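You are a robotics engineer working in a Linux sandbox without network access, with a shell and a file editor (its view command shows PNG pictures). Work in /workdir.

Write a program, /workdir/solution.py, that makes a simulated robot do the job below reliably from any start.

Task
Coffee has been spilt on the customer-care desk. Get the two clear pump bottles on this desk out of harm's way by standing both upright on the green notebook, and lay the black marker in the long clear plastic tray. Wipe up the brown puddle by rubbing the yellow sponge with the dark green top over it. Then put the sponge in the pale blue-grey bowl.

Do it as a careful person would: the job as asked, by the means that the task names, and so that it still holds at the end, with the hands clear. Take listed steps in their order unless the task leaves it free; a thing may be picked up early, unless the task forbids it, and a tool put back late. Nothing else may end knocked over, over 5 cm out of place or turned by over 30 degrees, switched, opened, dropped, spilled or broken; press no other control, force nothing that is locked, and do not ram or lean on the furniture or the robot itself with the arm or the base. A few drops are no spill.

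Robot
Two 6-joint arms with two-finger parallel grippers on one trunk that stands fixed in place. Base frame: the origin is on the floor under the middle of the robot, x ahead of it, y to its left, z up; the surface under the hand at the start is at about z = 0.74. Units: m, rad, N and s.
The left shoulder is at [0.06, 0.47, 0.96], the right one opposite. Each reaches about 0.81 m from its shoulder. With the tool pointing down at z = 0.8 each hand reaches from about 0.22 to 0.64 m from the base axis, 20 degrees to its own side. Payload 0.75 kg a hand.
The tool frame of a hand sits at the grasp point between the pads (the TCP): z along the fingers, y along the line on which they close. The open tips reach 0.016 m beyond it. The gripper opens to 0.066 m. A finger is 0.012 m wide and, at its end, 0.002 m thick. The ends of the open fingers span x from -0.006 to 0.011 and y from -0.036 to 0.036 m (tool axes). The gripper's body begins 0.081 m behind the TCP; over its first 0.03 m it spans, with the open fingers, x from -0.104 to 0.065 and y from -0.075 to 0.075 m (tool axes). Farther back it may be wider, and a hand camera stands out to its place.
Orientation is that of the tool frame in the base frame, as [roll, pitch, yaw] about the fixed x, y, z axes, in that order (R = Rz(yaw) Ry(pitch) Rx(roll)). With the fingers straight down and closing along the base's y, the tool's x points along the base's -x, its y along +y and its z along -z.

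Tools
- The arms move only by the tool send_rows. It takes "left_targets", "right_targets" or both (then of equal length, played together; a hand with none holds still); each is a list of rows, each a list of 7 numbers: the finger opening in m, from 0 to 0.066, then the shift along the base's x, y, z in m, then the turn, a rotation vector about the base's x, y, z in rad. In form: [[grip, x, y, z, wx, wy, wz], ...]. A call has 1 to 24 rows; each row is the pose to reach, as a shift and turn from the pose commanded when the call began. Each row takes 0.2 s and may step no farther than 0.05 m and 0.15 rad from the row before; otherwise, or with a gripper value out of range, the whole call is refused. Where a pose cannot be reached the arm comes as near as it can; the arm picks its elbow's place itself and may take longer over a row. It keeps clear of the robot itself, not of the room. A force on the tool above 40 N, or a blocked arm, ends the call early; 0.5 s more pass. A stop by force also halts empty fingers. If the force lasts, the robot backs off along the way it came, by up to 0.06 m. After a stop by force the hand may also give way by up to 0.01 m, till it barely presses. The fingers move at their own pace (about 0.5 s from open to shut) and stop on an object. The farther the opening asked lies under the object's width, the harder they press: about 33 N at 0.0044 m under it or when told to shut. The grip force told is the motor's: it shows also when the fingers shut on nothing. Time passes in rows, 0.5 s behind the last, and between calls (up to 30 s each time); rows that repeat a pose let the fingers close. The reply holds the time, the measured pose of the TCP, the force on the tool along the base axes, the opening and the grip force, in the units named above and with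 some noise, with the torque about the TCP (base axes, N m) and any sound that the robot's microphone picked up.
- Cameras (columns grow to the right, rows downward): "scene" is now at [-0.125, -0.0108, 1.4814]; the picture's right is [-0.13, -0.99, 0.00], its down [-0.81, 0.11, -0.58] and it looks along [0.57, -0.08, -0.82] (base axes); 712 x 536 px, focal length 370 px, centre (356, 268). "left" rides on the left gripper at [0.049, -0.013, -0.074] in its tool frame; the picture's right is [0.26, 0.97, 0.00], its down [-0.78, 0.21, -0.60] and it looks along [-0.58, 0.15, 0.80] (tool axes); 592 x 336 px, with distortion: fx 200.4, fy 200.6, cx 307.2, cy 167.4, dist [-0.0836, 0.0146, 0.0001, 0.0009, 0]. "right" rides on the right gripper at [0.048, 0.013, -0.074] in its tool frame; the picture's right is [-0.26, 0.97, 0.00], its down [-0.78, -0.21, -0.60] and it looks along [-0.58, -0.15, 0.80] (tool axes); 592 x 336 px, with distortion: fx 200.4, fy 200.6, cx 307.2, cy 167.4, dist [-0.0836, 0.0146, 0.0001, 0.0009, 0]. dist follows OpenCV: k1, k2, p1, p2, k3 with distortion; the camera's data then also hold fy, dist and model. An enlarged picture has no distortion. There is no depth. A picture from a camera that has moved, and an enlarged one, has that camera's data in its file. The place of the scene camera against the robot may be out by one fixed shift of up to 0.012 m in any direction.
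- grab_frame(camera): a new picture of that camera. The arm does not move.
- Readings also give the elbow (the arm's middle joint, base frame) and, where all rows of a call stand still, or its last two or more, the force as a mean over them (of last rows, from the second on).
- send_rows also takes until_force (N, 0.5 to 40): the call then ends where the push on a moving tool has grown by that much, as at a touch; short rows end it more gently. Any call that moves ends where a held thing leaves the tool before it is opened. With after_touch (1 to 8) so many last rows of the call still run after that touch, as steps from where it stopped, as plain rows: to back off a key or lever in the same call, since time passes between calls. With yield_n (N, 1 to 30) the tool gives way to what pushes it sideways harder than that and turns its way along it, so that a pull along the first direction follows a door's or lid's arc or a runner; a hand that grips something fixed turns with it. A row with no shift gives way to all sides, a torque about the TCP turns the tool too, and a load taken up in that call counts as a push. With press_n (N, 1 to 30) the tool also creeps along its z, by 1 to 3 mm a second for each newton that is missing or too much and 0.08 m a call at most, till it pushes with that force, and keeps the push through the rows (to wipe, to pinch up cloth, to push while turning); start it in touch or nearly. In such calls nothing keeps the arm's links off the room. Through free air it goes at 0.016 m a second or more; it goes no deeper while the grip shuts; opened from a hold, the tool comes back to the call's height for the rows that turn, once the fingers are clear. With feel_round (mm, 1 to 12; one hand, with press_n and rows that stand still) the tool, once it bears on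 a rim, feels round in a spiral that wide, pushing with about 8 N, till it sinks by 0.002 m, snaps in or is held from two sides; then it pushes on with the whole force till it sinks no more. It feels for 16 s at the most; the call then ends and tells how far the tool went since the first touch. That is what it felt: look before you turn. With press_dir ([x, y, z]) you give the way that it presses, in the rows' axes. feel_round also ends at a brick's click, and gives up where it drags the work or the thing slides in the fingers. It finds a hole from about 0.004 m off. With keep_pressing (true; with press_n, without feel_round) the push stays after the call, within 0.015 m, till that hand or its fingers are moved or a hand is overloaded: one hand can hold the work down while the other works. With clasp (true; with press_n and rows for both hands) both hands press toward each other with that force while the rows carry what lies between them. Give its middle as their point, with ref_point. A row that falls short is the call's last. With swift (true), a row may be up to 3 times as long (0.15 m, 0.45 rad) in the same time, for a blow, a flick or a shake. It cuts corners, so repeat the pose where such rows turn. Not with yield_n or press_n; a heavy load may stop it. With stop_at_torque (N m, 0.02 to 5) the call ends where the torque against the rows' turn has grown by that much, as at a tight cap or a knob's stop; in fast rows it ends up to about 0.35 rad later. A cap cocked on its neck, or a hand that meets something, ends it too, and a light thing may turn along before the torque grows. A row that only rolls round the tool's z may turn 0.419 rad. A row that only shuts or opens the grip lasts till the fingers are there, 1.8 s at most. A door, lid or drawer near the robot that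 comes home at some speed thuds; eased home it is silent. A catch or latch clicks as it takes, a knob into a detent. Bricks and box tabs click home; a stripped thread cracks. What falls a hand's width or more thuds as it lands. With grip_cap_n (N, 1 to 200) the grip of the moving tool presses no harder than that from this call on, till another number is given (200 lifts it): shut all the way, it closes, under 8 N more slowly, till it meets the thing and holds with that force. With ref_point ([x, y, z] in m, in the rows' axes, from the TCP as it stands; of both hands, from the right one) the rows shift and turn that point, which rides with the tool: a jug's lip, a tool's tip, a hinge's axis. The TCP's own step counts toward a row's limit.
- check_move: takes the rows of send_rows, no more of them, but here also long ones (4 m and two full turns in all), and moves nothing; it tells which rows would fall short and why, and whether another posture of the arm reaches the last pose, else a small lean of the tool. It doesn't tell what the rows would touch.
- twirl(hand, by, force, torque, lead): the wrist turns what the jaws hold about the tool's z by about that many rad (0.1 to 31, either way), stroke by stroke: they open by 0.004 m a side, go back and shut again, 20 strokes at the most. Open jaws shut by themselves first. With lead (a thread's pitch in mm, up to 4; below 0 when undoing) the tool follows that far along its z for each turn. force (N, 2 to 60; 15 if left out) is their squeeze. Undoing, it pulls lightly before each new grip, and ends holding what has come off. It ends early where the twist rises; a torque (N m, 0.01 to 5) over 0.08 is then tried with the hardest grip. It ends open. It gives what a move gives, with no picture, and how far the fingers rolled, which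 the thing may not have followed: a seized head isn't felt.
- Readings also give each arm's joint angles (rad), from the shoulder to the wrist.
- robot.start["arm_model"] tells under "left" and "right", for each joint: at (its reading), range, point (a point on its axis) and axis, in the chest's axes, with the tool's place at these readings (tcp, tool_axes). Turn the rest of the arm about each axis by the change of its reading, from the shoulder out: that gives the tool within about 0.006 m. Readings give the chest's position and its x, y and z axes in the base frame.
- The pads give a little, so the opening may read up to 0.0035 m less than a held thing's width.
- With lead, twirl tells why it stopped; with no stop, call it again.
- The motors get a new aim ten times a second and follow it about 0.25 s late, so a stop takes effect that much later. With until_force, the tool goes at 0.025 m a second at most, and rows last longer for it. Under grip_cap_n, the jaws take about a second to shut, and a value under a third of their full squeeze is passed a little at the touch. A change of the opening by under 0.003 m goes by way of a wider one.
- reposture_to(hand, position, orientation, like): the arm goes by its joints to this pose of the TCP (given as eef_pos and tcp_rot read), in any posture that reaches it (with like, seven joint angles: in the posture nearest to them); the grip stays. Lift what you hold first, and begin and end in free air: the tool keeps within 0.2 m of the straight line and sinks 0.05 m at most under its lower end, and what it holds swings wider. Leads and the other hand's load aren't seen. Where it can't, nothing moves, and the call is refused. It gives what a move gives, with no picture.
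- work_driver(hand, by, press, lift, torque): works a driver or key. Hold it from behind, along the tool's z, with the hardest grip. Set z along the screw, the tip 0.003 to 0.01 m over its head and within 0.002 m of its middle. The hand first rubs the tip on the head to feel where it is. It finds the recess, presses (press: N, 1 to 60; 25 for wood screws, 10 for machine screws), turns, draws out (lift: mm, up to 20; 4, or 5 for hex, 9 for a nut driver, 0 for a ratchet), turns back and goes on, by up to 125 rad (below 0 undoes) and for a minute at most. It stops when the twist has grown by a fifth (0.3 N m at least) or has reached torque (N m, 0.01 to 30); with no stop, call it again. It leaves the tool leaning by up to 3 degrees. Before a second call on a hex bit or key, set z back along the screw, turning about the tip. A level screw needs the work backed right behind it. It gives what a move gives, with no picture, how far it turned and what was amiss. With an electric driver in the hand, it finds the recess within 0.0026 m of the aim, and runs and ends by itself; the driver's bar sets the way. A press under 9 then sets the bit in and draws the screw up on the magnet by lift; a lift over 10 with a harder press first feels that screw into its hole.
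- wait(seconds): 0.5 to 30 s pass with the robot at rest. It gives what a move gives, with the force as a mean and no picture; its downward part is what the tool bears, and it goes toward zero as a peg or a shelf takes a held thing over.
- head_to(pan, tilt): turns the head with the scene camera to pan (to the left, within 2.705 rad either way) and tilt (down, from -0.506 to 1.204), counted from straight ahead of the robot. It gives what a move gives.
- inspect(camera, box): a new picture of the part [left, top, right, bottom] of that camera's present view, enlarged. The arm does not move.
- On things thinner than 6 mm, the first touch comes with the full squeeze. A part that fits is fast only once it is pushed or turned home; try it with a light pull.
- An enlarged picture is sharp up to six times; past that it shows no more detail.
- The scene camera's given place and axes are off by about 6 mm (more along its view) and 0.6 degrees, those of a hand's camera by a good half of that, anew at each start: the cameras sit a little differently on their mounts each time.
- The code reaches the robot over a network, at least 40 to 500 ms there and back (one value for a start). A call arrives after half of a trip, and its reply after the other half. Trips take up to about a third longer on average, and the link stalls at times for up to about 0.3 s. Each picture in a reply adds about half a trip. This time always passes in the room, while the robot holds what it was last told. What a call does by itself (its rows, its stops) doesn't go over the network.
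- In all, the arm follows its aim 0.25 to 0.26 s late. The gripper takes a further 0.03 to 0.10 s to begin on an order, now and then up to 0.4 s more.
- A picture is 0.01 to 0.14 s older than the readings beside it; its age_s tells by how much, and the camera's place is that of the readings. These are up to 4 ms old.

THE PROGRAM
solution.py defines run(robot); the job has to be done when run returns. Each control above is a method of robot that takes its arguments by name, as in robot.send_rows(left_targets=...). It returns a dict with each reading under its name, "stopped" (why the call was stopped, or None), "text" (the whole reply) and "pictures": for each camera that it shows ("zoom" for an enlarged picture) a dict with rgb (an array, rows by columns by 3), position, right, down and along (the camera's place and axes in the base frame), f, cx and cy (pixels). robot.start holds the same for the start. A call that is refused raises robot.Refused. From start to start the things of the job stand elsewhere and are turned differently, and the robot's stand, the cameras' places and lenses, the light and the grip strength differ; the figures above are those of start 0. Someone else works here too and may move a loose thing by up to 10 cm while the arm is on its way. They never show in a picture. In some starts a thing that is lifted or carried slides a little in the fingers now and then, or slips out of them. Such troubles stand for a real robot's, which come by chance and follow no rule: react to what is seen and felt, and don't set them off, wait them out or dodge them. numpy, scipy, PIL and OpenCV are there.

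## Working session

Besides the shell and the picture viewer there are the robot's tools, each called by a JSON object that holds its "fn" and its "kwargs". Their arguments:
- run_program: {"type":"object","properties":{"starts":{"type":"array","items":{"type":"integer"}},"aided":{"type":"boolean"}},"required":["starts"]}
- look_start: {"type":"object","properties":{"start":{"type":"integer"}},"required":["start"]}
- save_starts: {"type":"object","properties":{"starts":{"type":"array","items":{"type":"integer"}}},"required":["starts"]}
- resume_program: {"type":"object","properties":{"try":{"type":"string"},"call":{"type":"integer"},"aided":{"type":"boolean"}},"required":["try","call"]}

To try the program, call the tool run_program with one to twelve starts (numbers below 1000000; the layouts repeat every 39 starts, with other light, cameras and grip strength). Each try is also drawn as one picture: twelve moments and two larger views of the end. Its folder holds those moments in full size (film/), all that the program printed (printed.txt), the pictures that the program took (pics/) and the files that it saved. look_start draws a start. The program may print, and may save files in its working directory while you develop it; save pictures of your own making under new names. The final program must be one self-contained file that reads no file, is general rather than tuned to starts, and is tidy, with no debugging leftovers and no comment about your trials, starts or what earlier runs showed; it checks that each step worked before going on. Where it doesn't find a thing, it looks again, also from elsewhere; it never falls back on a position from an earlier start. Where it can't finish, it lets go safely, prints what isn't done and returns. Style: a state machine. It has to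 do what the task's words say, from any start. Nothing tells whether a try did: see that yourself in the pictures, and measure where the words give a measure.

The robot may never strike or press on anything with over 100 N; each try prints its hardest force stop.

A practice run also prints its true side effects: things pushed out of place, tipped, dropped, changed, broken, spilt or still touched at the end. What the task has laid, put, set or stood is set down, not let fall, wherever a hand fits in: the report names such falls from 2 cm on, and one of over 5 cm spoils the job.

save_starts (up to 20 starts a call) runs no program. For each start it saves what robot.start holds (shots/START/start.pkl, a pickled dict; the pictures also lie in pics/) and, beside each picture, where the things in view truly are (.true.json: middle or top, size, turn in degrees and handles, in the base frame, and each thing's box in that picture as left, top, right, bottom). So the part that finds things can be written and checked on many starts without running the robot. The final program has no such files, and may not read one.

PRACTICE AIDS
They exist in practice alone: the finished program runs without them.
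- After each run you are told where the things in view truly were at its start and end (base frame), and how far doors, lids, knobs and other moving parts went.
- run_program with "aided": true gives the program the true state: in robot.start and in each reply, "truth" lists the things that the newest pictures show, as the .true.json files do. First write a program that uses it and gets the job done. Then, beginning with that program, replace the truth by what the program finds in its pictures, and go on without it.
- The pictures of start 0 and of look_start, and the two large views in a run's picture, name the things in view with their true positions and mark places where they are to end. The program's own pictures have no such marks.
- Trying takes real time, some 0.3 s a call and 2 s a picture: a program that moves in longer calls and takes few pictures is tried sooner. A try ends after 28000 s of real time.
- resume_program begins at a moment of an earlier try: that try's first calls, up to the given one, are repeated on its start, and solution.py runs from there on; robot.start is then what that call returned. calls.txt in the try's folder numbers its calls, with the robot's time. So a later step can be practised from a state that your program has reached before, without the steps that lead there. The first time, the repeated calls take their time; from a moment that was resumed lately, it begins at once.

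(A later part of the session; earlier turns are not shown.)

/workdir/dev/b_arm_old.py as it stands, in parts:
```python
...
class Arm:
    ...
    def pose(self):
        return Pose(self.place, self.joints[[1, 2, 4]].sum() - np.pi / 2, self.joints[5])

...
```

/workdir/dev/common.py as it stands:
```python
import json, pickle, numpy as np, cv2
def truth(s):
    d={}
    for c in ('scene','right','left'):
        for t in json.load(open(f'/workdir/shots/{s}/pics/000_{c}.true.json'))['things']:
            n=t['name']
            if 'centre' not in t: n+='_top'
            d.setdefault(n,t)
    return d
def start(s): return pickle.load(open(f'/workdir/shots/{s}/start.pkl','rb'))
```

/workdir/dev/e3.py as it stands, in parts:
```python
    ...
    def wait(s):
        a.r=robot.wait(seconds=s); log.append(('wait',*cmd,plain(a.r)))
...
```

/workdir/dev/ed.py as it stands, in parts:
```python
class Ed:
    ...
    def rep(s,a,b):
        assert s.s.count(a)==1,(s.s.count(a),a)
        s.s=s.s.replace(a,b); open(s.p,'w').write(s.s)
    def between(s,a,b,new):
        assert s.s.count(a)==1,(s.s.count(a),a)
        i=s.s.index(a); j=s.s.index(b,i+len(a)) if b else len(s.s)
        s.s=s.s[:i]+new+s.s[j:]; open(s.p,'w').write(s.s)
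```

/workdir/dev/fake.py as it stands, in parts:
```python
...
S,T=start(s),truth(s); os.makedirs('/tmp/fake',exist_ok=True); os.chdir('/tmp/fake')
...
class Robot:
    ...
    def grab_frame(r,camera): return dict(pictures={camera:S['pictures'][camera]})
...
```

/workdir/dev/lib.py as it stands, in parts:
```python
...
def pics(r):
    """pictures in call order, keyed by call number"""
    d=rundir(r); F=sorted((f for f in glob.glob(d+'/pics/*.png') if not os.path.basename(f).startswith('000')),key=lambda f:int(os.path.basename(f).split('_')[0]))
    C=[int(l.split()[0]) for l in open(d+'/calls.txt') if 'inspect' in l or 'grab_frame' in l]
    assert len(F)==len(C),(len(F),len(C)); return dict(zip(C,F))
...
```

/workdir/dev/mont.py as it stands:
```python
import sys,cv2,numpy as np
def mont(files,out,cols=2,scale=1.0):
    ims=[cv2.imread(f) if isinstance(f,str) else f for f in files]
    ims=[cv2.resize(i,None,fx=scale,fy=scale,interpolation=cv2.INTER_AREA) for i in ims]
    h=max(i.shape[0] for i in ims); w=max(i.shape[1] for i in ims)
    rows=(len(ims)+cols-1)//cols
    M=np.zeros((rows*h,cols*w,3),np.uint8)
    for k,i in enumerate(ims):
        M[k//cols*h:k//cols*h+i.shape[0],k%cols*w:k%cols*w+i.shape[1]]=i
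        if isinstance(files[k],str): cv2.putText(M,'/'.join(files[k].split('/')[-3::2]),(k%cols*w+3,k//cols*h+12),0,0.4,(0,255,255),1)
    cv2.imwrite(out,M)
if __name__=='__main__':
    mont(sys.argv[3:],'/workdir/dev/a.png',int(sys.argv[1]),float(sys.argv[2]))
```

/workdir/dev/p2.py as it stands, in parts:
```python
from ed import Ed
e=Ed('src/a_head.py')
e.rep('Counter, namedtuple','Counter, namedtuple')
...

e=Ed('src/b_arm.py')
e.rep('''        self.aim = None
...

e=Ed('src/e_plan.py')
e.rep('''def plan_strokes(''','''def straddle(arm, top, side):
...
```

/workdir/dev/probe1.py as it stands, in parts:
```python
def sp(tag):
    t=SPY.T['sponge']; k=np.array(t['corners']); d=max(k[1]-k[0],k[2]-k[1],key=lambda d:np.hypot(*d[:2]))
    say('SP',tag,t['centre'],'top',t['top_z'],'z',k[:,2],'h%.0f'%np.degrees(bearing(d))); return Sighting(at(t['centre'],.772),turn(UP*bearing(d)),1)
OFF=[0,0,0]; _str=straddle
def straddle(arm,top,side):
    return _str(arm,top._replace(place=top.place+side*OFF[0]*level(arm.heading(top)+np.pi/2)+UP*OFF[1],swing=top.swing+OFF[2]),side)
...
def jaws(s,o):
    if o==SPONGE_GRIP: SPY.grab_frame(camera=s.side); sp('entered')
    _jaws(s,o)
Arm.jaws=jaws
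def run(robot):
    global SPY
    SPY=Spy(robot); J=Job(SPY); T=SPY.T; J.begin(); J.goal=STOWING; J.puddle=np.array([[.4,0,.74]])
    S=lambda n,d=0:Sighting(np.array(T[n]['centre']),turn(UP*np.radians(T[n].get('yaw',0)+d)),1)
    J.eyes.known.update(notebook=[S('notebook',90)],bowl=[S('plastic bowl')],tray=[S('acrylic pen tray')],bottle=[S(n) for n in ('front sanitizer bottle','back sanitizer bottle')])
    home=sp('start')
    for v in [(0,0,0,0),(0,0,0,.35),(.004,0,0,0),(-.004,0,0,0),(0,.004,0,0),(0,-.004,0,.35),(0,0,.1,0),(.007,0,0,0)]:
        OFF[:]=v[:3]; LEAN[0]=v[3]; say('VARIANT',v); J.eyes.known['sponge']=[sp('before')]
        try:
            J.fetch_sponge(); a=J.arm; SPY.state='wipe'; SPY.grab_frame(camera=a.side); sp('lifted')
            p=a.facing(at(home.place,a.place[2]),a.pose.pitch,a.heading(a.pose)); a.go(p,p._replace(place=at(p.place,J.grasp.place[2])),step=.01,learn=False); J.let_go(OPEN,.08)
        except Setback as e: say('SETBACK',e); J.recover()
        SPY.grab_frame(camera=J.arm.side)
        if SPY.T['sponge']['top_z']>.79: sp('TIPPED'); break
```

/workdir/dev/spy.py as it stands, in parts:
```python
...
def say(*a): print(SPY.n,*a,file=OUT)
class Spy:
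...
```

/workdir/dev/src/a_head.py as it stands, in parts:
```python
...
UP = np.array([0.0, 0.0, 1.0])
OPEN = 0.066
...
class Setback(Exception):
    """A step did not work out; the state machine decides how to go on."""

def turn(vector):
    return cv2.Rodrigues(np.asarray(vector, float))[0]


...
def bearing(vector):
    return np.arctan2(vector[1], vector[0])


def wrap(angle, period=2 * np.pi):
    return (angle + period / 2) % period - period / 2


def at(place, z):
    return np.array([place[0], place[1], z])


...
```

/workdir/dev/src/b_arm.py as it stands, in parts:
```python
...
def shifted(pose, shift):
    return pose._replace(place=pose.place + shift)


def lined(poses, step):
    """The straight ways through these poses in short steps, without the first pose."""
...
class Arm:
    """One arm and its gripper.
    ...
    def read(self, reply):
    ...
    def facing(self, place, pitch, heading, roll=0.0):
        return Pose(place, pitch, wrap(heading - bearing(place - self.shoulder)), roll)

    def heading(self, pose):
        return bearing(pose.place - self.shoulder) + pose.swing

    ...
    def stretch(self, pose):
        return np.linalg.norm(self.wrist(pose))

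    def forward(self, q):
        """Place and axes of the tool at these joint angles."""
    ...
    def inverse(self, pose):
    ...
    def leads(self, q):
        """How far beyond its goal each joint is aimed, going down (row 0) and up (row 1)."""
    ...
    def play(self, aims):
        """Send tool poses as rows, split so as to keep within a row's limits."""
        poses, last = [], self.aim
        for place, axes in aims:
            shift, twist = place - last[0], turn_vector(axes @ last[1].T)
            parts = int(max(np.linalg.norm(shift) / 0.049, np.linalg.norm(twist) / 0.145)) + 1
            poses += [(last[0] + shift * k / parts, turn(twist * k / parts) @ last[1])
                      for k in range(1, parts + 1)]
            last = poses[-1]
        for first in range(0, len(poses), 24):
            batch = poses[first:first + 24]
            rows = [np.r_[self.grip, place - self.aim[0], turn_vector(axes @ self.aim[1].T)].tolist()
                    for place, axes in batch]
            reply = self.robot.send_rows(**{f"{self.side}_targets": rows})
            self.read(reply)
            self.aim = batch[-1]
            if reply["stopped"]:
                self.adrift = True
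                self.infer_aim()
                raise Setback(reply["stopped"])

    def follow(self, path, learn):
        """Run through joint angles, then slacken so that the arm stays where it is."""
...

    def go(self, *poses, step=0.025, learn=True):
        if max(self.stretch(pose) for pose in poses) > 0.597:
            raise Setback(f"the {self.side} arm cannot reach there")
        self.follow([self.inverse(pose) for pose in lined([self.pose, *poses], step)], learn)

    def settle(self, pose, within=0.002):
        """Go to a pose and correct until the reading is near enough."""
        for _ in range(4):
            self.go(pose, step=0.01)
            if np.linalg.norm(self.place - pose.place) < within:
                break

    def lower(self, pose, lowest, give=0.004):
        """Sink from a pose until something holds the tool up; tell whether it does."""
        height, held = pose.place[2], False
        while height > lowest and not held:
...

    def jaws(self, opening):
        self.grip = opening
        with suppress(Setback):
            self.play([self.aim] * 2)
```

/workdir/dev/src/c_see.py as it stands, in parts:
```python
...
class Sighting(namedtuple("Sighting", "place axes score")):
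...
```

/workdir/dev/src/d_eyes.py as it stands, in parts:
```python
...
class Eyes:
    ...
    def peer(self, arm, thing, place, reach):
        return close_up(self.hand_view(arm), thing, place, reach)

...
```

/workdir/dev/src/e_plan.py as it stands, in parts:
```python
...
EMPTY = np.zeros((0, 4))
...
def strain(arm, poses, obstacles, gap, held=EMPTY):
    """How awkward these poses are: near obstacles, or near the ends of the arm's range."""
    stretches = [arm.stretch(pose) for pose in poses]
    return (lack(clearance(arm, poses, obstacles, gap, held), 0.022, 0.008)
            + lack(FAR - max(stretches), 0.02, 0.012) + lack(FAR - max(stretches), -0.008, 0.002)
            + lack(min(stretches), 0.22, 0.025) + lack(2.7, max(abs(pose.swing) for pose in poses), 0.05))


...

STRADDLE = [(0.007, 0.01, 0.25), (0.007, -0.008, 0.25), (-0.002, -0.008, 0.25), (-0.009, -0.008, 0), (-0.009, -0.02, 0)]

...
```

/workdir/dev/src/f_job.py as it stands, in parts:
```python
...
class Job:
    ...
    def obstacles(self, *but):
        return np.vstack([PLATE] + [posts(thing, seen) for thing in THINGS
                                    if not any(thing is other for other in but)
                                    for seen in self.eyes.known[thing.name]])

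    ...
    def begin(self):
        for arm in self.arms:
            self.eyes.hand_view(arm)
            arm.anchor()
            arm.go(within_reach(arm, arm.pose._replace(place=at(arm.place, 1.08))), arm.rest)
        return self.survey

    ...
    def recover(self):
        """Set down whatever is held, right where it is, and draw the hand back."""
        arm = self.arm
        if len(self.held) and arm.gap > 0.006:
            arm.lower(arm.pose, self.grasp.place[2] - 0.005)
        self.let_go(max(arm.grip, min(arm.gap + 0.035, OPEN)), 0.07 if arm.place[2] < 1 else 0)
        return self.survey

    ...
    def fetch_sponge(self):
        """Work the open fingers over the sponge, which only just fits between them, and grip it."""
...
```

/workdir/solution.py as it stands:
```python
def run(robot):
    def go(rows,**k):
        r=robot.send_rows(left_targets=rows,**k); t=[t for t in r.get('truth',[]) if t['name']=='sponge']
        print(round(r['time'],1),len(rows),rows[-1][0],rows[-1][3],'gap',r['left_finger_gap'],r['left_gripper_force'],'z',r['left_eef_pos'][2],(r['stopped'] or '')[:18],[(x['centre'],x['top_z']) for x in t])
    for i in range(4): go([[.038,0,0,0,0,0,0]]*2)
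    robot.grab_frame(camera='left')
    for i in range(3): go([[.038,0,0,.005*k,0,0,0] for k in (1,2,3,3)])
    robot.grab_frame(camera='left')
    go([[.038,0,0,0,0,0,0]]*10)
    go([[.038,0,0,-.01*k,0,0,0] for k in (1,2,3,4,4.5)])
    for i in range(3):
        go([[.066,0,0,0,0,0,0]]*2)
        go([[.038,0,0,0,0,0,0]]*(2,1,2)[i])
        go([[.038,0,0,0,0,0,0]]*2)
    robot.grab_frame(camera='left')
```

```bash
cd /workdir/dev; python - <<'EOF'
from lib import *
class R: start=start(2); Refused=KeyError
a=Arm(R,'left'); p=Pose(np.array([.3045,.018,.7647]),DOWN,.09); q=a.inverse(p); q2=a.inverse(shifted(p,UP*.01)); L=a.leads(q)
print(a.stretch(p),q2-q,L)
for n,l in (('mean',L.mean(0)),('up',np.where(q2>q,L[1],L[0])),('down',np.where(q2<q,L[1],L[0]))): print(n,(a.forward(q+l)[0]-p.place)*1000)
EOF
grep -E "^(14[5-9]|15[0-9]|16[0-9]|17[0-3]) +(go|TEXT|jaws|STATE)" ../runs/013_start2/out.txt | cut -c1-130; grep -E " sag" ../runs/013_start3/out.txt | awk '{printf "%s:%s/%s ",$1,$3,$4}'
```

```text
0.5139109845099635 [ 0.    -0.019 -0.001  0.     0.02   0.   ] [[-0.002 -0.048 -0.011  0.    -0.005 -0.003]
 [ 0.002 -0.006  0.001  0.     0.001  0.003]]
mean [ 3.536 -6.537 15.391]
up [  4.924 -11.647  27.909]
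down [-0.105 -2.299  3.024]
145   go r [0.3084 0.023  0.768 ] p70 s63 n1 err [-0.2  2.   3.7] F [5.1, 8.7, 1.1] gap 0.0658 0.6
146 TEXT stopped in row 2 (right hand): the held thing left the tool; the commanded pose is now the measured one
147 STATE recover t=268 cpu 35
148   go r [0.3063 0.0257 0.7724] p69 s62 n1 err [1.9 1.4 4.7] F [1.5, 2.1, -3.9] gap 0.035 7.0
149  jaws 0.066 gap 0.0659 1.2
150   go r [0.3221 0.0071 0.8432] p69 s61 n1 err [ 3.5  2.8 10.6] F [4.2, 6.0, -1.8] gap 0.0658 0.1
150 STATE survey t=274 cpu 35
152   go r [ 0.33 -0.52  1.08] p90 s0 n3 err [ 1.3  4.3 12.8] F [-5.9, 0.3, -6.1] gap 0.0658 0.2
154 STATE decide t=282 cpu 38
154 STATE fetch_sponge t=282 cpu 38
156   go r [0.3226 0.02   0.86  ] p70 s56 n3 err [ 1.8  3.6 12.4] F [2.3, 3.4, 0.4] gap 0.0658 0.1
158   go r [0.3211 0.0282 0.8183] p70 s58 n1 err [ 2.2  2.2 10.8] F [3.1, 5.6, -1.1] gap 0.0658 0.2
159   go r [0.3211 0.0282 0.8183] p70 s58 n1 err [2.4 0.6 6.7] F [-4.5, -6.6, -1.5] gap 0.0658 0.0
160   go r [0.3211 0.0282 0.8183] p70 s58 n1 err [1.5 0.7 5.9] F [-6.4, -8.6, -2.7] gap 0.0658 0.1
161   go r [0.3211 0.0282 0.8183] p70 s58 n1 err [ 2.6 -0.1  1.3] F [-5.8, -6.8, -2.9] gap 0.0658 0.0
163   go r [0.3188 0.0284 0.8004] p70 s58 n1 err [ 1.1 -0.1  0.7] F [-0.9, -1.5, -3.5] gap 0.0658 0.1
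165   go r [0.3178 0.0285 0.8005] p70 s57 n1 err [0.9 1.8 4.9] F [2.6, 5.6, -0.2] gap 0.0658 0.1
166   go r [0.3178 0.0285 0.8005] p70 s57 n1 err [ 1.2 -0.7  0.2] F [-3.1, -5.1, -2.7] gap 0.0658 0.0
168   go r [0.3182 0.0285 0.7683] p70 s57 n1 err [ 0.6 -0.1  2.8] F [-7.0, -9.6, -0.6] gap 0.0658 0.0
169  jaws 0.038 gap 0.0378 0.1
169 STATE recover t=313 cpu 38
170   go r [0.3193 0.0293 0.7722] p70 s57 n1 err [ 0.7 -0.1  1.3] F [-6.0, -7.3, -2.4] gap 0.0378 0.2
171  jaws 0.066 gap 0.0658 0.1
172   go r [0.3307 0.0083 0.8397] p70 s56 n1 err [4.2 1.1 3.3] F [1.9, 2.9, -2.0] gap 0.0658 0.1
172 STATE survey t=319 cpu 38
25:0.0186/0.0282 27:0.0186/0.0282 31:0.0182/0.0282 33:0.0181/0.0282 35:0.0141/0.0282 37:0.0191/0.0282 39:0.0189/0.0282 41:0.0186/0.0282 43:0.0311/0.0282 45:0.0151/0.0281 71:0.0000/0.0312 75:0.0045/0.0309 77:0.0108/0.0308 79:0.0106/0.0308 81:0.0108/0.0308 83:0.0108/0.0308 85:0.0108/0.0308 87:0.0108/0.0308 89:0.0109/0.0308 91:0.0175/0.0308 93:0.0177/0.0308 95:0.0174/0.0308 97:0.0177/0.0308 
```

```bash
cd /workdir/dev; cat > p3.py <<'EOF'
from ed import Ed
e=Ed('src/a_head.py')
e.rep('''def turn(vector):''','''class Slip(Setback):
    """A held thing has come loose."""


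def turn(vector):''')
e=Ed('src/b_arm.py')
e.rep('''raise Setback(reply["stopped"])''','''raise (Slip if "left the tool" in reply["stopped"] else Setback)(reply["stopped"])''')
e.between('    def go(self','    def settle(','''    def go(self, *poses, step=0.025, learn=True):
        """Move through poses. If the load comes loose but is gripped again as before, go on."""
        if max(self.stretch(pose) for pose in poses) > 0.597:
            raise Setback(f"the {self.side} arm cannot reach there")
        path, gap = lined([self.pose, *poses], step), self.gap
        for _ in range(len(path) + 8):
            with suppress(Slip):
                return self.follow([self.inverse(pose) for pose in path], learn)
            self.jaws(self.grip)
            if self.squeeze < 1 or self.gap < gap - 0.005:
                break
            path = path[np.argmin([np.linalg.norm(pose.place - self.place) for pose in path]):]
        raise Slip("the load has slipped")

''')
e.between('    def jaws(self',None,'''    def jaws(self, opening):
        """Set the fingers; if their hold comes loose meanwhile, set them again."""
        self.grip = opening
        for _ in range(10):
            with suppress(Slip):
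                return self.play([self.aim] * 2)
        raise Slip("the fingers get no hold")


''')
e=Ed('src/e_plan.py')
e.rep("(-0.002, -0.008, 0.25), (-0.009, -0.008, 0), (-0.009, -0.02, 0)]","(-0.008, -0.008, 0.25), (-0.012, -0.008, 0), (-0.012, -0.02, 0)]")
EOF
python p3.py
python - <<'EOF'
s=open('/workdir/dev/probe1.py').read()
i=s.index('def run(robot)')
s=s[:i]+'''
def leave(J,mode):
    a=J.arm; J.held=EMPTY; a.go(a.pose,learn=False); a.jaws(OPEN); p=a.pose
    if mode==0: a.go(shifted(p,UP*.03),step=.012)
    if mode==1: a.go(shifted(p,UP*.03),step=.001)
    if mode==2: a.go(*[shifted(p,UP*.005*k)._replace(roll=.15*(-1)**k) for k in range(5)],shifted(p,UP*.03),step=.012)
    f=J.eyes.peer(a,SPONGE,a.place-UP*.012,(.016,.016,.016)); t=SPY.T['sponge']
    say('SP EXIT',mode,'z',t['centre'][2],t['top_z'],'seen',f and (round(f.score,2),round(a.place[2]-f.place[2],4),round(np.degrees(np.arccos(f.axes[2,2])),1)))
    for k in range(3):
        if SPY.T['sponge']['top_z']<.776: break
        SPY.wait(seconds=1.5); SPY.grab_frame(camera=a.side); sp('waited')
    if SPY.T['sponge']['top_z']>.776: a.go(p,step=.01,learn=False); a.go(*[shifted(p,UP*.005*k)._replace(roll=.15*(-1)**k) for k in range(5)],shifted(p,UP*.03),step=.012)
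    a.go(shifted(p,UP*.08),step=.012)
Arm.jaws=_jaws
def run(robot):
    global SPY
    SPY=Spy(robot); J=Job(SPY); T=SPY.T; J.begin(); J.goal=STOWING; J.puddle=np.array([[.4,0,.74]])
    S=lambda n,d=0:Sighting(np.array(T[n]['centre']),turn(UP*np.radians(T[n].get('yaw',0)+d)),1)
    J.eyes.known.update(notebook=[S('notebook',90)],bowl=[S('plastic bowl')],tray=[S('acrylic pen tray')],bottle=[S(n) for n in ('front sanitizer bottle','back sanitizer bottle')])
    home=sp('start')
    for i,v in enumerate([(0,0,0,0),(.004,0,0,0),(-.004,0,0,0),(0,.004,0,0),(0,-.004,0,0),(0,0,.1,0),(.004,0,0,.35),(0,0,0,0),(0,0,0,0)]):
        OFF[:]=v[:3]; LEAN[0]=v[3]; say('VARIANT',v); J.eyes.known['sponge']=[sp('before')]
        try:
            J.fetch_sponge(); a=J.arm; SPY.state='wipe'; sp('lifted')
            p=a.facing(at(home.place,a.place[2]),a.pose.pitch,a.heading(a.pose)); a.go(p,p._replace(place=at(p.place,J.grasp.place[2]-.003)),step=.01,learn=False); leave(J,(2,1,0)[i%3])
        except Setback as e: say('SETBACK',e); J.recover()
        if SPY.T['sponge']['top_z']>.79: sp('TIPPED'); break
'''
open('/workdir/dev/probe1.py','w').write(s)
EOF
cat src/*.py spy.py probe1.py > ../solution.py; python fake.py 3 2>&1 | tail -5
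```

```text
ok 148 moves 373 s
```

{"fn": "run_program", "kwargs": {"starts": [2,17,26], "aided": true}}

```text
start 2: the program ran to its end; ended at 447 s after 229 calls; force stops 0; side effects: none; picture: runs/017_start2/film.png
truly, at the start (base frame, m): front sanitizer bottle middle [0.546, 0.078, 0.835], turned 77.0 degrees; notebook middle [0.363, 0.242, 0.746], turned 35.0 degrees; back sanitizer bottle middle [0.574, -0.08, 0.831], turned -122.0 degrees; marker middle [0.48, -0.233, 0.749], turned -180.0 degrees; acrylic pen tray top [0.402, -0.33, 0.743], turned 180.0 degrees; sponge middle [0.31, 0.016, 0.756]; plastic bowl middle [0.342, -0.167, 0.768], turned 8.0 degrees; back sanitizer bottle pump middle [0.572, -0.084, 0.942], slid to -0.0 (shut 0.0, open 0.013); acrylic pen tray middle [0.402, -0.33, 0.764], turned 180.0 degrees; marker cap middle [0.479, -0.281, 0.75], turned -180.0 degrees; mug middle [0.59, 0.73, 0.787], turned 20.0 degrees; front sanitizer bottle pump middle [0.548, 0.074, 0.95], slid to -0.0 (shut 0.0, open 0.013); control key middle [0.591, -0.334, 0.754], slid to 0.0 (shut 0.0, open 0.003); caps key middle [0.616, -0.306, 0.756], slid to 0.0 (shut 0.0, open 0.003); shift key middle [0.609, -0.324, 0.755], slid to 0.0 (shut 0.0, open 0.003); tab key middle [0.625, -0.289, 0.757], slid to 0.0 (shut 0.0, open 0.003)
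truly, at the end (base frame, m): front sanitizer bottle middle [0.546, 0.078, 0.835], turned 77.0 degrees; notebook middle [0.363, 0.242, 0.746], turned 35.0 degrees; back sanitizer bottle middle [0.574, -0.08, 0.831], turned -122.0 degrees; marker middle [0.48, -0.233, 0.749], turned -180.0 degrees; acrylic pen tray top [0.402, -0.33, 0.743], turned 180.0 degrees; sponge middle [0.306, 0.009, 0.756]; plastic bowl middle [0.342, -0.167, 0.768], turned 8.0 degrees; front sanitizer bottle pump middle [0.548, 0.074, 0.95], slid to -0.0 (shut 0.0, open 0.013); back sanitizer bottle pump middle [0.572, -0.084, 0.942], slid to -0.0 (shut 0.0, open 0.013); marker cap middle [0.479, -0.281, 0.75], turned -180.0 degrees; acrylic pen tray middle [0.402, -0.33, 0.764], turned 180.0 degrees; extension card middle [0.56, 0.26, 0.74], turned -94.0 degrees; escape key middle [0.644, -0.252, 0.759], slid to 0.0 (shut 0.0, open 0.003); tick key middle [0.632, -0.27, 0.758], slid to 0.0 (shut 0.0, open 0.003); tab key middle [0.625, -0.289, 0.757], slid to 0.0 (shut 0.0, open 0.003); caps key middle [0.616, -0.306, 0.756], slid to 0.0 (shut 0.0, open 0.003)
truly, parts that move: back sanitizer bottle pump slides from 0 (shut) to 13 (open) mm: -0 at the start, -0 to -0 on the way, -0 at the end; front sanitizer bottle pump slides from 0 (shut) to 13 (open) mm: -0 at the start, -0 to -0 on the way, -0 at the end; control key slides from 0 (shut) to 3 (open) mm: 0 at the start, 0 to 0 on the way, 0 at the end; caps key slides from 0 (shut) to 3 (open) mm: 0 at the start, 0 to 0 on the way, 0 at the end; shift key slides from 0 (shut) to 3 (open) mm: 0 at the start, 0 to 0 on the way, 0 at the end; tab key slides from 0 (shut) to 3 (open) mm: 0 at the start, 0 to 0 on the way, 0 at the end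; tick key slides from 0 (shut) to 3 (open) mm: 0 at the start, 0 to 0 on the way, 0 at the end; escape key slides from 0 (shut) to 3 (open) mm: 0 at the start, 0 to 0 on the way, 0 at the end

start 17: the program ran to its end; ended at 417 s after 209 calls; force stops 0; side effects: none; picture: runs/017_start17/film.png
truly, at the start (base frame, m): front sanitizer bottle middle [0.571, -0.044, 0.835], turned 30.0 degrees; notebook middle [0.366, 0.177, 0.746], turned 33.0 degrees; back sanitizer bottle middle [0.606, -0.139, 0.831], turned 76.0 degrees; marker middle [0.53, -0.333, 0.749], turned -180.0 degrees; acrylic pen tray top [0.452, -0.43, 0.743], turned 180.0 degrees; sponge middle [0.333, -0.121, 0.756]; plastic bowl middle [0.39, -0.26, 0.768], turned 180.0 degrees; back sanitizer bottle pump middle [0.607, -0.135, 0.942], slid to -0.0 (shut 0.0, open 0.013); front sanitizer bottle pump middle [0.57, -0.048, 0.95], slid to -0.0 (shut 0.0, open 0.013); mug middle [0.64, 0.63, 0.787], turned 20.0 degrees; acrylic pen tray middle [0.452, -0.43, 0.764], turned 180.0 degrees; marker cap middle [0.529, -0.381, 0.75], turned -180.0 degrees; coaching phone speaker key middle [0.691, 0.731, 0.78], slid to 0.0 (shut 0.0, open 0.002); coaching phone mute key middle [0.709, 0.731, 0.801], slid to 0.0 (shut 0.0, open 0.002); coaching phone hold key middle [0.727, 0.731, 0.823], slid to 0.0 (shut 0.0, open 0.002); coaching phone hash key middle [0.691, 0.765, 0.78], slid to 0.0 (shut 0.0, open 0.002)
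truly, at the end (base frame, m): front sanitizer bottle middle [0.571, -0.044, 0.835], turned 30.0 degrees; notebook middle [0.366, 0.177, 0.746], turned 33.0 degrees; back sanitizer bottle middle [0.606, -0.139, 0.831], turned 76.0 degrees; marker middle [0.53, -0.333, 0.749], turned -180.0 degrees; sponge middle [0.336, -0.11, 0.756]; plastic bowl middle [0.39, -0.26, 0.768], turned 180.0 degrees; front sanitizer bottle pump middle [0.57, -0.048, 0.95], slid to -0.0 (shut 0.0, open 0.013); back sanitizer bottle pump middle [0.607, -0.135, 0.942], slid to -0.0 (shut 0.0, open 0.013); marker cap middle [0.529, -0.381, 0.75], turned -180.0 degrees; acrylic pen tray middle [0.452, -0.43, 0.764], turned 180.0 degrees; extension card middle [0.61, 0.16, 0.74], turned -94.0 degrees; mug middle [0.64, 0.63, 0.787], turned 20.0 degrees
truly, parts that move: back sanitizer bottle pump slides from 0 (shut) to 13 (open) mm: -0 at the start, -0 to -0 on the way, -0 at the end; front sanitizer bottle pump slides from 0 (shut) to 13 (open) mm: -0 at the start, -0 to -0 on the way, -0 at the end; coaching phone speaker key slides from 0 (shut) to 2 (open) mm: 0 at the start, 0 to 0 on the way, 0 at the end; coaching phone mute key slides from 0 (shut) to 2 (open) mm: 0 at the start, 0 to 0 on the way, 0 at the end; coaching phone hold key slides from 0 (shut) to 2 (open) mm: 0 at the start, 0 to 0 on the way, 0 at the end; coaching phone hash key slides from 0 (shut) to 2 (open) mm: 0 at the start, 0 to 0 on the way, 0 at the end; control key slides from 0 (shut) to 3 (open) mm: 0 at the start, 0 to 0 on the way, 0 at the end; caps key slides from 0 (shut) to 3 (open) mm: 0 at the start, 0 to 0 on the way, 0 at the end

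start 26: the program ran to its end; ended at 229 s after 115 calls; force stops 0; side effects: sponge is still touched; picture: runs/017_start26/film.png
truly, at the start (base frame, m): front sanitizer bottle middle [0.54, 0.081, 0.835], turned 63.0 degrees; notebook middle [0.402, 0.33, 0.746], turned -164.0 degrees; back sanitizer bottle middle [0.63, 0.054, 0.831], turned -74.0 degrees; marker middle [0.48, -0.183, 0.749], turned -180.0 degrees; acrylic pen tray top [0.403, -0.28, 0.743], turned -180.0 degrees; sponge middle [0.31, 0.092, 0.756]; plastic bowl middle [0.356, -0.106, 0.768], turned -12.0 degrees; front sanitizer bottle pump middle [0.541, 0.077, 0.95], slid to -0.0 (shut 0.0, open 0.013); back sanitizer bottle pump middle [0.631, 0.05, 0.942], slid to -0.0 (shut 0.0, open 0.013); acrylic pen tray middle [0.403, -0.28, 0.764], turned -180.0 degrees; marker cap middle [0.479, -0.23, 0.75], turned -180.0 degrees; extension card middle [0.56, 0.31, 0.74], turned -94.0 degrees; tick key middle [0.632, -0.22, 0.758], slid to 0.0 (shut 0.0, open 0.003); escape key middle [0.644, -0.202, 0.759], slid to 0.0 (shut 0.0, open 0.003); control key middle [0.591, -0.284, 0.754], slid to 0.0 (shut 0.0, open 0.003); tab key middle [0.625, -0.238, 0.757], slid to 0.0 (shut 0.0, open 0.003)
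truly, at the end (base frame, m): front sanitizer bottle middle [0.54, 0.081, 0.835], turned 63.0 degrees; notebook middle [0.402, 0.33, 0.746], turned -164.0 degrees; back sanitizer bottle middle [0.63, 0.054, 0.831], turned -74.0 degrees; marker middle [0.48, -0.183, 0.749], turned -180.0 degrees; acrylic pen tray top [0.403, -0.28, 0.743], turned -180.0 degrees; sponge middle [0.313, 0.084, 0.818]; plastic bowl middle [0.356, -0.106, 0.768], turned -12.0 degrees; front sanitizer bottle pump middle [0.541, 0.077, 0.95], slid to -0.0 (shut 0.0, open 0.013); back sanitizer bottle pump middle [0.631, 0.05, 0.942], slid to -0.0 (shut 0.0, open 0.013); extension card middle [0.56, 0.31, 0.74], turned -94.0 degrees; marker cap middle [0.479, -0.23, 0.75], turned -180.0 degrees; acrylic pen tray middle [0.403, -0.28, 0.764], turned -180.0 degrees
truly, parts that move: front sanitizer bottle pump slides from 0 (shut) to 13 (open) mm: -0 at the start, -0 to -0 on the way, -0 at the end; back sanitizer bottle pump slides from 0 (shut) to 13 (open) mm: -0 at the start, -0 to -0 on the way, -0 at the end; tick key slides from 0 (shut) to 3 (open) mm: 0 at the start, 0 to 0 on the way, 0 at the end; escape key slides from 0 (shut) to 3 (open) mm: 0 at the start, 0 to 0 on the way, 0 at the end; control key slides from 0 (shut) to 3 (open) mm: 0 at the start, 0 to 0 on the way, 0 at the end; tab key slides from 0 (shut) to 3 (open) mm: 0 at the start, 0 to 0 on the way, 0 at the end; caps key slides from 0 (shut) to 3 (open) mm: 0 at the start, 0 to 0 on the way, 0 at the end
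```

```bash
cd /workdir/runs; for s in 2 17 26; do echo == $s $(grep -c "left the tool" 017_start$s/out.txt); grep -E "SP |SETB" 017_start$s/out.txt | grep -vE "SP (before|start)" | sed -e 's/ z \[.*//' -e 's/np.float64//g' -e 's/SP //' | awk '/lifted/{printf "\n"} {printf "%s; ",$0}' | cut -c1-200; done
```

```text
== 2 51

22 lifted [0.3, 0.007, 0.777] top 0.794; 28 EXIT 2 z 0.756 0.772 seen ((0.96), (0.0208), (1.0)); 
45 lifted [0.305, 0.005, 0.776] top 0.793; 51 EXIT 1 z 0.756 0.772 seen ((0.96), (0.0256), (1.0)); 
65 lifted [0.297, -0.004, 0.776] top 0.793; 70 EXIT 0 z 0.756 0.772 seen ((0.96), (0.0226), (1.3)); 
85 lifted [0.299, -0.004, 0.776] top 0.795; 93 EXIT 2 z 0.756 0.772 seen ((0.96), (0.0279), (1.0)); 
109 lifted [0.298, 0.001, 0.776] top 0.793; 115 EXIT 1 z 0.756 0.772 seen ((0.96), (0.0232), (0.9)); 
132 lifted [0.301, -0.004, 0.779] top 0.795; 137 SETBACK the load has slipped; 
164 lifted [0.298, -0.006, 0.777] top 0.795; 170 EXIT 2 z 0.768 0.784 seen ((0.96), (0.0163), (2.0)); 172 waited [0.304, 0.002, 0.768] top 0.785; 174 waited [0.304, 0.002, 0.769] top 0.785; 176 waited
223 lifted [0.297, -0.017, 0.777] top 0.795; 228 EXIT 0 z 0.756 0.772 seen ((0.96), (0.0233), (0.8)); 
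== 17 15

18 lifted [0.343, -0.121, 0.777] top 0.794; 24 EXIT 2 z 0.756 0.772 seen ((0.96), (0.0248), (0.1)); 
37 lifted [0.336, -0.127, 0.776] top 0.793; 43 EXIT 1 z 0.756 0.772 seen ((0.96), (0.0265), (0.1)); 
58 lifted [0.345, -0.122, 0.776] top 0.794; 63 EXIT 0 z 0.762 0.783 seen ((0.95), (0.022), (1.5)); 65 waited [0.33, -0.12, 0.762] top 0.783; 67 waited [0.33, -0.12, 0.762] top 0.783; 69 waited [0.33, 
85 lifted [0.342, -0.119, 0.774] top 0.793; 91 EXIT 2 z 0.756 0.772 seen ((0.96), (0.0332), (0.0)); 
106 lifted [0.345, -0.117, 0.778] top 0.794; 112 EXIT 1 z 0.756 0.772 seen ((0.96), (0.0216), (0.2)); 
125 lifted [0.344, -0.12, 0.776] top 0.794; 130 EXIT 0 z 0.756 0.772 seen ((0.96), (0.0234), (0.2)); 
145 lifted [0.321, -0.119, 0.778] top 0.795; 151 EXIT 2 z 0.756 0.772 seen ((0.96), (0.0237), (0.3)); 
164 lifted [0.343, -0.111, 0.775] top 0.793; 170 EXIT 1 z 0.762 0.784 seen ((0.87), (0.0222), (0.7)); 172 waited [0.335, -0.12, 0.762] top 0.784; 174 waited [0.335, -0.121, 0.762] top 0.784; 176 waite
194 lifted [0.343, -0.118, 0.774] top 0.792; 199 EXIT 0 z 0.763 0.786 seen ((0.86), (0.0221), (0.8)); 201 waited [0.338, -0.115, 0.763] top 0.787; 203 waited [0.338, -0.115, 0.764] top 0.787; 205 wait
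== 26 0

19 lifted [0.3, 0.099, 0.777] top 0.795; 25 EXIT 2 z 0.756 0.772 seen ((0.96), (0.0296), (0.9)); 
37 lifted [0.31, 0.096, 0.778] top 0.796; 43 EXIT 1 z 0.756 0.772 seen ((0.96), (0.0295), (1.1)); 
55 lifted [0.3, 0.096, 0.778] top 0.796; 60 EXIT 0 z 0.772 0.792 seen ((0.87), (0.0109), (2.8)); 62 waited [0.309, 0.092, 0.772] top 0.792; 64 waited [0.31, 0.092, 0.772] top 0.793; 66 waited [0.31, 0
81 lifted [0.3, 0.092, 0.778] top 0.797; 87 EXIT 2 z 0.756 0.772 seen ((0.96), (0.0298), (1.0)); 
99 lifted [0.301, 0.092, 0.781] top 0.798; 105 EXIT 1 z 0.761 0.781 seen ((0.96), (0.0183), (1.5)); 107 waited [0.312, 0.087, 0.761] top 0.781; 109 waited [0.312, 0.087, 0.761] top 0.781; 111 waited [
```

```bash
cd /workdir/dev; python - <<'EOF'
from lib import *
ims=[]
for r,ns in (('017_start2',(176,)),('017_start17',(69,176,205)),('017_start26',(66,111,43))):
    P=pics(r)
    for n in ns:
        im=cv2.imread(P[n])[0:250,160:470].copy(); cv2.putText(im,f'{r[9:]}:{n}',(5,20),0,.6,(0,255,255),2); ims.append(im)
ims.append(ims[0]*0)
cv2.imwrite('a.png',np.vstack([np.hstack(ims[:4]),np.hstack(ims[4:])]))
EOF
cd ../runs; grep -E "^(5[5-9]|6[0-2]|6[6-9]|7[0-2]|10[0-7]|11[1-5]) " 017_start26/out.txt | grep -v " see " | cut -c1-125 | sed 's/ F \[.*\]//'
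```

```text
55 MOVED sponge [0.299, 0.096, 0.756] [0.3, 0.096, 0.778] None
55   go l [0.2977 0.099  0.7928] p90 s-73 n1 err [ 0.7  0.5 -1. ] gap 0.0392 6.4
55 SP lifted [0.3, 0.096, 0.778] top 0.796 z [0.765 0.766 0.766 0.765] h52
56   go l [0.31   0.092  0.7647] p90 s-74 n2 err [-0.9  2.2  1.1] gap 0.0392 7.2
57   go l [0.3091 0.0942 0.7658] p90 s-74 n1 err [0.1 0.1 0.1] gap 0.0392 7.2
58  jaws 0.066 gap 0.0659 0.0
59   go l [0.3089 0.0942 0.7958] p90 s-74 n1 err [ 0.1  0.  -0. ] gap 0.0659 0.1
60 SP EXIT 0 z 0.772 0.792 seen (np.float64(0.87), np.float64(0.0109), np.float64(2.8))
62 SP waited [0.309, 0.092, 0.772] top 0.792 z [0.783 0.779 0.761 0.765] h52
66 SP waited [0.31, 0.091, 0.772] top 0.793 z [0.783 0.779 0.761 0.765] h52
67   go l [0.3089 0.0942 0.7658] p90 s-74 n1 err [ 0.2  0.3 -0.5] gap 0.0659 0.0
69   go l [0.3089 0.0942 0.7958] p90 s-74 n6 err [-1.   1.5 -0.6] gap 0.0659 0.1
70   go l [0.3089 0.0942 0.8458] p90 s-74 n1 err [0.2 0.2 2. ] gap 0.0659 0.1
70 VARIANT (0, 0.004, 0, 0)
70 SP before [0.311, 0.088, 0.756] top 0.772 z [0.769 0.757 0.769 0.743] h60
70 STATE fetch_sponge t=138 cpu 3
71   go l [0.316  0.0967 0.86  ] p90 s-64 n3 err [ 0.8 -0.4  0.5] gap 0.0659 0.0
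100   go l [0.31   0.092  0.7603] p90 s-61 n2 err [0.2 1.7 1.5] gap 0.0392 7.5
101   go l [0.3102 0.0937 0.7618] p91 s-62 n1 err [ 0.2 -0.3  0.3] gap 0.0392 7.7
102  jaws 0.066 gap 0.0659 0.0
104   go l [0.3115 0.0927 0.792 ] p90 s-62 n1 err [ 1.4 -1.1  0.8] gap 0.0659 0.1
105 SP EXIT 1 z 0.761 0.781 seen (np.float64(0.96), np.float64(0.0183), np.float64(1.5))
107 SP waited [0.312, 0.087, 0.761] top 0.781 z [0.768 0.751 0.753 0.771] h60
111 SP waited [0.312, 0.088, 0.761] top 0.781 z [0.768 0.751 0.753 0.771] h60
112   go l [0.3115 0.0927 0.762 ] p90 s-62 n1 err [1.4 0.3 0.1] gap 0.0659 0.0
114   go l [0.3115 0.0927 0.792 ] p90 s-62 n6 err [-0.2  1.3 -2. ] gap 0.0659 0.1
115   go l [0.3115 0.0927 0.842 ] p90 s-62 n1 err [ 0.3  0.8 -0.8] gap 0.0659 0.0
115 SP TIPPED [0.313, 0.084, 0.818] top 0.839 z [0.812 0.807 0.824 0.829] h69
```

View /workdir/dev/a.png

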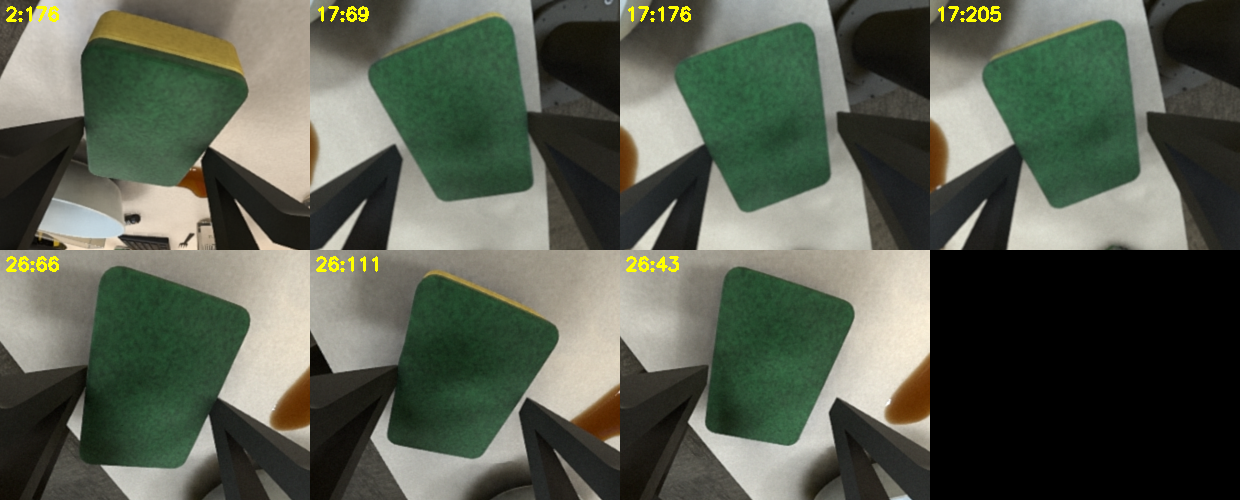

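```bash
cd /workdir/dev; grep -A22 "STATE wipe" ../runs/013_start3/out.txt | grep -E "go|lower|stains" | head -12 | cut -c1-125; python - <<'EOF'
s=open('/workdir/dev/probe1.py').read()
i=s.index('def leave(')
s=s[:i]+'''
Arm.jaws=_jaws
def run(robot):
    global SPY,SPONGE_GRIP
    SPY=Spy(robot); J=Job(SPY); T=SPY.T; J.begin(); J.goal=STOWING; J.puddle=np.array([[.4,0,.74]])
    S=lambda n,d=0:Sighting(np.array(T[n]['centre']),turn(UP*np.radians(T[n].get('yaw',0)+d)),1)
    J.eyes.known.update(notebook=[S('notebook',90)],bowl=[S('plastic bowl')],tray=[S('acrylic pen tray')],bottle=[S(n) for n in ('front sanitizer bottle','back sanitizer bottle')])
    home=sp('start'); J.eyes.known['sponge']=[home]; SPONGE_GRIP=.052; J.fetch_sponge(); a=J.arm; SPY.state='wipe'; H=a.heading(a.pose); z=J.grasp.place[2]
    P=lambda x,y,dz:a.facing(at(home.place,z+dz)+turn(UP*H)@[x,y,0],DOWN,H)
    def rel():
        t=SPY.T['sponge']; k=np.array(t['corners']); d=max(k[1]-k[0],k[2]-k[1],key=lambda d:np.hypot(*d[:2]))
        return np.round(1000*(t['centre']-a.place)@turn(UP*a.heading(a.pose))),round(np.degrees(wrap(bearing(d)-a.heading(a.pose),np.pi))),round(t['top_z']-t['centre'][2],3)
    for g in [.052]*4+[.047]*5+[0]:
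        try:
            r0=rel(); q=a.squeeze
            a.go(P(0,0,-.008),P(.025,0,-.008),P(-.025,.01,-.008),P(.025,-.01,-.008),P(0,0,-.008),P(0,0,.02),step=.01,learn=False); r1=rel(); q1=a.squeeze
            a.go(P(0,0,-.002),step=.01,learn=False)
        except Slip: say('SETBACK slip'); r1=rel(); q1=0
        g0=a.grip; a.jaws(OPEN); a.go(shifted(a.pose,UP*.033),step=.012)
        f=J.eyes.peer(a,SPONGE,at(a.place,.772),(.024,.024,0)); t=SPY.T['sponge']
        say('CYCLE',g0,q,q1,*r0,'->',*r1,'STUCK' if t['top_z']>.775 else 'free',t['top_z'])
        if not g or f is None: break
        h=a.heading(a.pose); top=a.facing(at(f.place,z+.004),DOWN,h+wrap(f.heading-h,np.pi))
        way=min((straddle(a,top,sd) for sd in(1,-1)),key=lambda w:strain(a,w,J.obstacles(SPONGE,NOTEBOOK),OPEN))
        a.go(way[0],step=.015); a.go(*way[1:],step=.007,learn=False); a.jaws(g)
'''
open('/workdir/dev/probe2.py','w').write(s)
EOF
cat src/*.py spy.py probe2.py > ../solution.py; python fake.py 3 2>&1 | tail -5
```

```text
153   go r [ 0.4255 -0.0834  0.7895] p90 s118 n3 err [ 0.6  0.  -0.7] F [11.1, 10.7, -1.1] gap 0.0395 6.5
154   go r [ 0.4255 -0.0834  0.7715] p90 s118 n1 err [ 0.1 -0.5  1. ] F [1.3, 1.8, -0.1] gap 0.0395 7.1
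155   go r [ 0.4255 -0.0834  0.7665] p90 s118 n1 err [0.1 0.  0.6] F [-4.1, -6.1, -1.4] gap 0.0395 6.6
156   go r [ 0.4255 -0.0834  0.7615] p90 s118 n1 err [-0.3  1.1  2.8] F [0.9, 1.1, 1.5] gap 0.0396 7.5
157   go r [ 0.4255 -0.0834  0.7565] p90 s118 n1 err [0.9 2.1 5.5] F [-5.1, -5.9, 2.7] gap 0.0396 8.1
158   go r [ 0.4264 -0.0813  0.762 ] p90 s118 n1 err [1.  1.1 4.2] F [-10.6, -12.2, 1.7] gap 0.0395 6.4
158  lower True [ 0.4274 -0.0802  0.7662]
161   go r [ 0.4356 -0.1585  0.7612] p90 s125 n10 err [-1.3  4.2  3.1] F [0.2, 2.0, 0.4] gap 0.0396 7.1
162   go r [ 0.4343 -0.1543  0.7893] p90 s125 n1 err [ 0.8  0.2 -0.3] F [11.2, 9.5, -2.4] gap 0.0394 6.3
165   go r [ 0.3466 -0.2521  0.845 ] p90 s-7 n3 err [-0.6 -0.6 -0.9] F [0.1, -0.9, -3.9] gap 0.0394 7.0
    self.check_grip(SPONGE, 0.03, 0.058)
    ~~~~~~~~~~~~~~~^^^^^^^^^^^^^^^^^^^^^
  File "solution.py", line 926, in check_grip
    raise Setback(f"the fingers do not hold the {thing.name}")
Setback: the fingers do not hold the sponge
```

{"fn": "run_program", "kwargs": {"starts": [3,26], "aided": true}}

```text
start 3: the program ran to its end; ended at 254 s after 105 calls; force stops 0; side effects: none; picture: runs/018_start3/film.png
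truly, at the start (base frame, m): front sanitizer bottle middle [0.559, -0.025, 0.835], turned -22.0 degrees; notebook middle [0.352, 0.15, 0.746], turned -32.0 degrees; back sanitizer bottle middle [0.658, -0.102, 0.831], turned 111.0 degrees; marker middle [0.48, -0.333, 0.749], turned -180.0 degrees; acrylic pen tray top [0.402, -0.43, 0.743], turned 180.0 degrees; sponge middle [0.303, -0.072, 0.756]; plastic bowl middle [0.349, -0.262, 0.768], turned 168.0 degrees; front sanitizer bottle pump middle [0.555, -0.027, 0.95], slid to -0.0 (shut 0.0, open 0.013); extension card middle [0.56, 0.16, 0.74], turned -94.0 degrees; acrylic pen tray middle [0.402, -0.43, 0.764], turned 180.0 degrees; back sanitizer bottle pump middle [0.656, -0.098, 0.942], slid to -0.0 (shut 0.0, open 0.013); marker cap middle [0.479, -0.381, 0.75], turned -180.0 degrees; ticket card middle [0.57, 0.32, 0.74], turned -87.0 degrees; control key middle [0.591, -0.434, 0.754], slid to 0.0 (shut 0.0, open 0.003); caps key middle [0.616, -0.406, 0.756], slid to 0.0 (shut 0.0, open 0.003); shift key middle [0.609, -0.424, 0.755], slid to 0.0 (shut 0.0, open 0.003)
truly, at the end (base frame, m): front sanitizer bottle middle [0.559, -0.025, 0.835], turned -22.0 degrees; notebook middle [0.352, 0.15, 0.746], turned -32.0 degrees; back sanitizer bottle middle [0.658, -0.102, 0.831], turned 111.0 degrees; marker middle [0.48, -0.333, 0.749], turned -180.0 degrees; acrylic pen tray top [0.402, -0.43, 0.743], turned 180.0 degrees; sponge middle [0.303, -0.081, 0.756]; plastic bowl middle [0.349, -0.262, 0.768], turned 168.0 degrees; front sanitizer bottle pump middle [0.555, -0.027, 0.95], slid to -0.0 (shut 0.0, open 0.013); marker cap middle [0.479, -0.381, 0.75], turned -180.0 degrees; extension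 card middle [0.56, 0.16, 0.74], turned -94.0 degrees; acrylic pen tray middle [0.402, -0.43, 0.764], turned 180.0 degrees; back sanitizer bottle pump middle [0.656, -0.098, 0.942], slid to -0.0 (shut 0.0, open 0.013); mug middle [0.59, 0.63, 0.787], turned 20.0 degrees; escape key middle [0.644, -0.352, 0.759], slid to 0.0 (shut 0.0, open 0.003); tick key middle [0.632, -0.37, 0.758], slid to 0.0 (shut 0.0, open 0.003); tab key middle [0.625, -0.389, 0.757], slid to 0.0 (shut 0.0, open 0.003)
truly, parts that move: front sanitizer bottle pump slides from 0 (shut) to 13 (open) mm: -0 at the start, -0 to -0 on the way, -0 at the end; back sanitizer bottle pump slides from 0 (shut) to 13 (open) mm: -0 at the start, -0 to -0 on the way, -0 at the end; control key slides from 0 (shut) to 3 (open) mm: 0 at the start, 0 to 0 on the way, 0 at the end; caps key slides from 0 (shut) to 3 (open) mm: 0 at the start, 0 to 0 on the way, 0 at the end; shift key slides from 0 (shut) to 3 (open) mm: 0 at the start, 0 to 0 on the way, 0 at the end; tab key slides from 0 (shut) to 3 (open) mm: 0 at the start, 0 to 0 on the way, 0 at the end; function key slides from 0 (shut) to 3 (open) mm: 0 at the start, 0 to 0 on the way, 0 at the end; alt key slides from 0 (shut) to 3 (open) mm: 0 at the start, 0 to 0 on the way, 0 at the end

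start 26: the program ran to its end; ended at 237 s after 106 calls; force stops 0; side effects: sponge is still touched; picture: runs/018_start26/film.png
truly, at the start (base frame, m): front sanitizer bottle middle [0.54, 0.081, 0.835], turned 63.0 degrees; notebook middle [0.402, 0.33, 0.746], turned -164.0 degrees; back sanitizer bottle middle [0.63, 0.054, 0.831], turned -74.0 degrees; marker middle [0.48, -0.183, 0.749], turned -180.0 degrees; acrylic pen tray top [0.403, -0.28, 0.743], turned -180.0 degrees; sponge middle [0.31, 0.092, 0.756]; plastic bowl middle [0.356, -0.106, 0.768], turned -12.0 degrees; front sanitizer bottle pump middle [0.541, 0.077, 0.95], slid to -0.0 (shut 0.0, open 0.013); back sanitizer bottle pump middle [0.631, 0.05, 0.942], slid to -0.0 (shut 0.0, open 0.013); acrylic pen tray middle [0.403, -0.28, 0.764], turned -180.0 degrees; marker cap middle [0.479, -0.23, 0.75], turned -180.0 degrees; extension card middle [0.56, 0.31, 0.74], turned -94.0 degrees; tick key middle [0.632, -0.22, 0.758], slid to 0.0 (shut 0.0, open 0.003); escape key middle [0.644, -0.202, 0.759], slid to 0.0 (shut 0.0, open 0.003); control key middle [0.591, -0.284, 0.754], slid to 0.0 (shut 0.0, open 0.003); tab key middle [0.625, -0.238, 0.757], slid to 0.0 (shut 0.0, open 0.003)
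truly, at the end (base frame, m): front sanitizer bottle middle [0.54, 0.081, 0.835], turned 63.0 degrees; notebook middle [0.402, 0.33, 0.746], turned -164.0 degrees; back sanitizer bottle middle [0.63, 0.054, 0.831], turned -74.0 degrees; marker middle [0.48, -0.183, 0.749], turned -180.0 degrees; acrylic pen tray top [0.403, -0.28, 0.743], turned -180.0 degrees; sponge middle [0.309, 0.086, 0.765]; plastic bowl middle [0.356, -0.106, 0.768], turned -12.0 degrees; front sanitizer bottle pump middle [0.541, 0.077, 0.95], slid to -0.0 (shut 0.0, open 0.013); back sanitizer bottle pump middle [0.631, 0.05, 0.942], slid to -0.0 (shut 0.0, open 0.013); marker cap middle [0.479, -0.23, 0.75], turned -180.0 degrees; acrylic pen tray middle [0.403, -0.28, 0.764], turned -180.0 degrees
truly, parts that move: front sanitizer bottle pump slides from 0 (shut) to 13 (open) mm: -0 at the start, -0 to -0 on the way, -0 at the end; back sanitizer bottle pump slides from 0 (shut) to 13 (open) mm: -0 at the start, -0 to -0 on the way, -0 at the end; tick key slides from 0 (shut) to 3 (open) mm: 0 at the start, 0 to 0 on the way, 0 at the end; escape key slides from 0 (shut) to 3 (open) mm: 0 at the start, 0 to 0 on the way, 0 at the end; control key slides from 0 (shut) to 3 (open) mm: 0 at the start, 0 to 0 on the way, 0 at the end; tab key slides from 0 (shut) to 3 (open) mm: 0 at the start, 0 to 0 on the way, 0 at the end; caps key slides from 0 (shut) to 3 (open) mm: 0 at the start, 0 to 0 on the way, 0 at the end
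```

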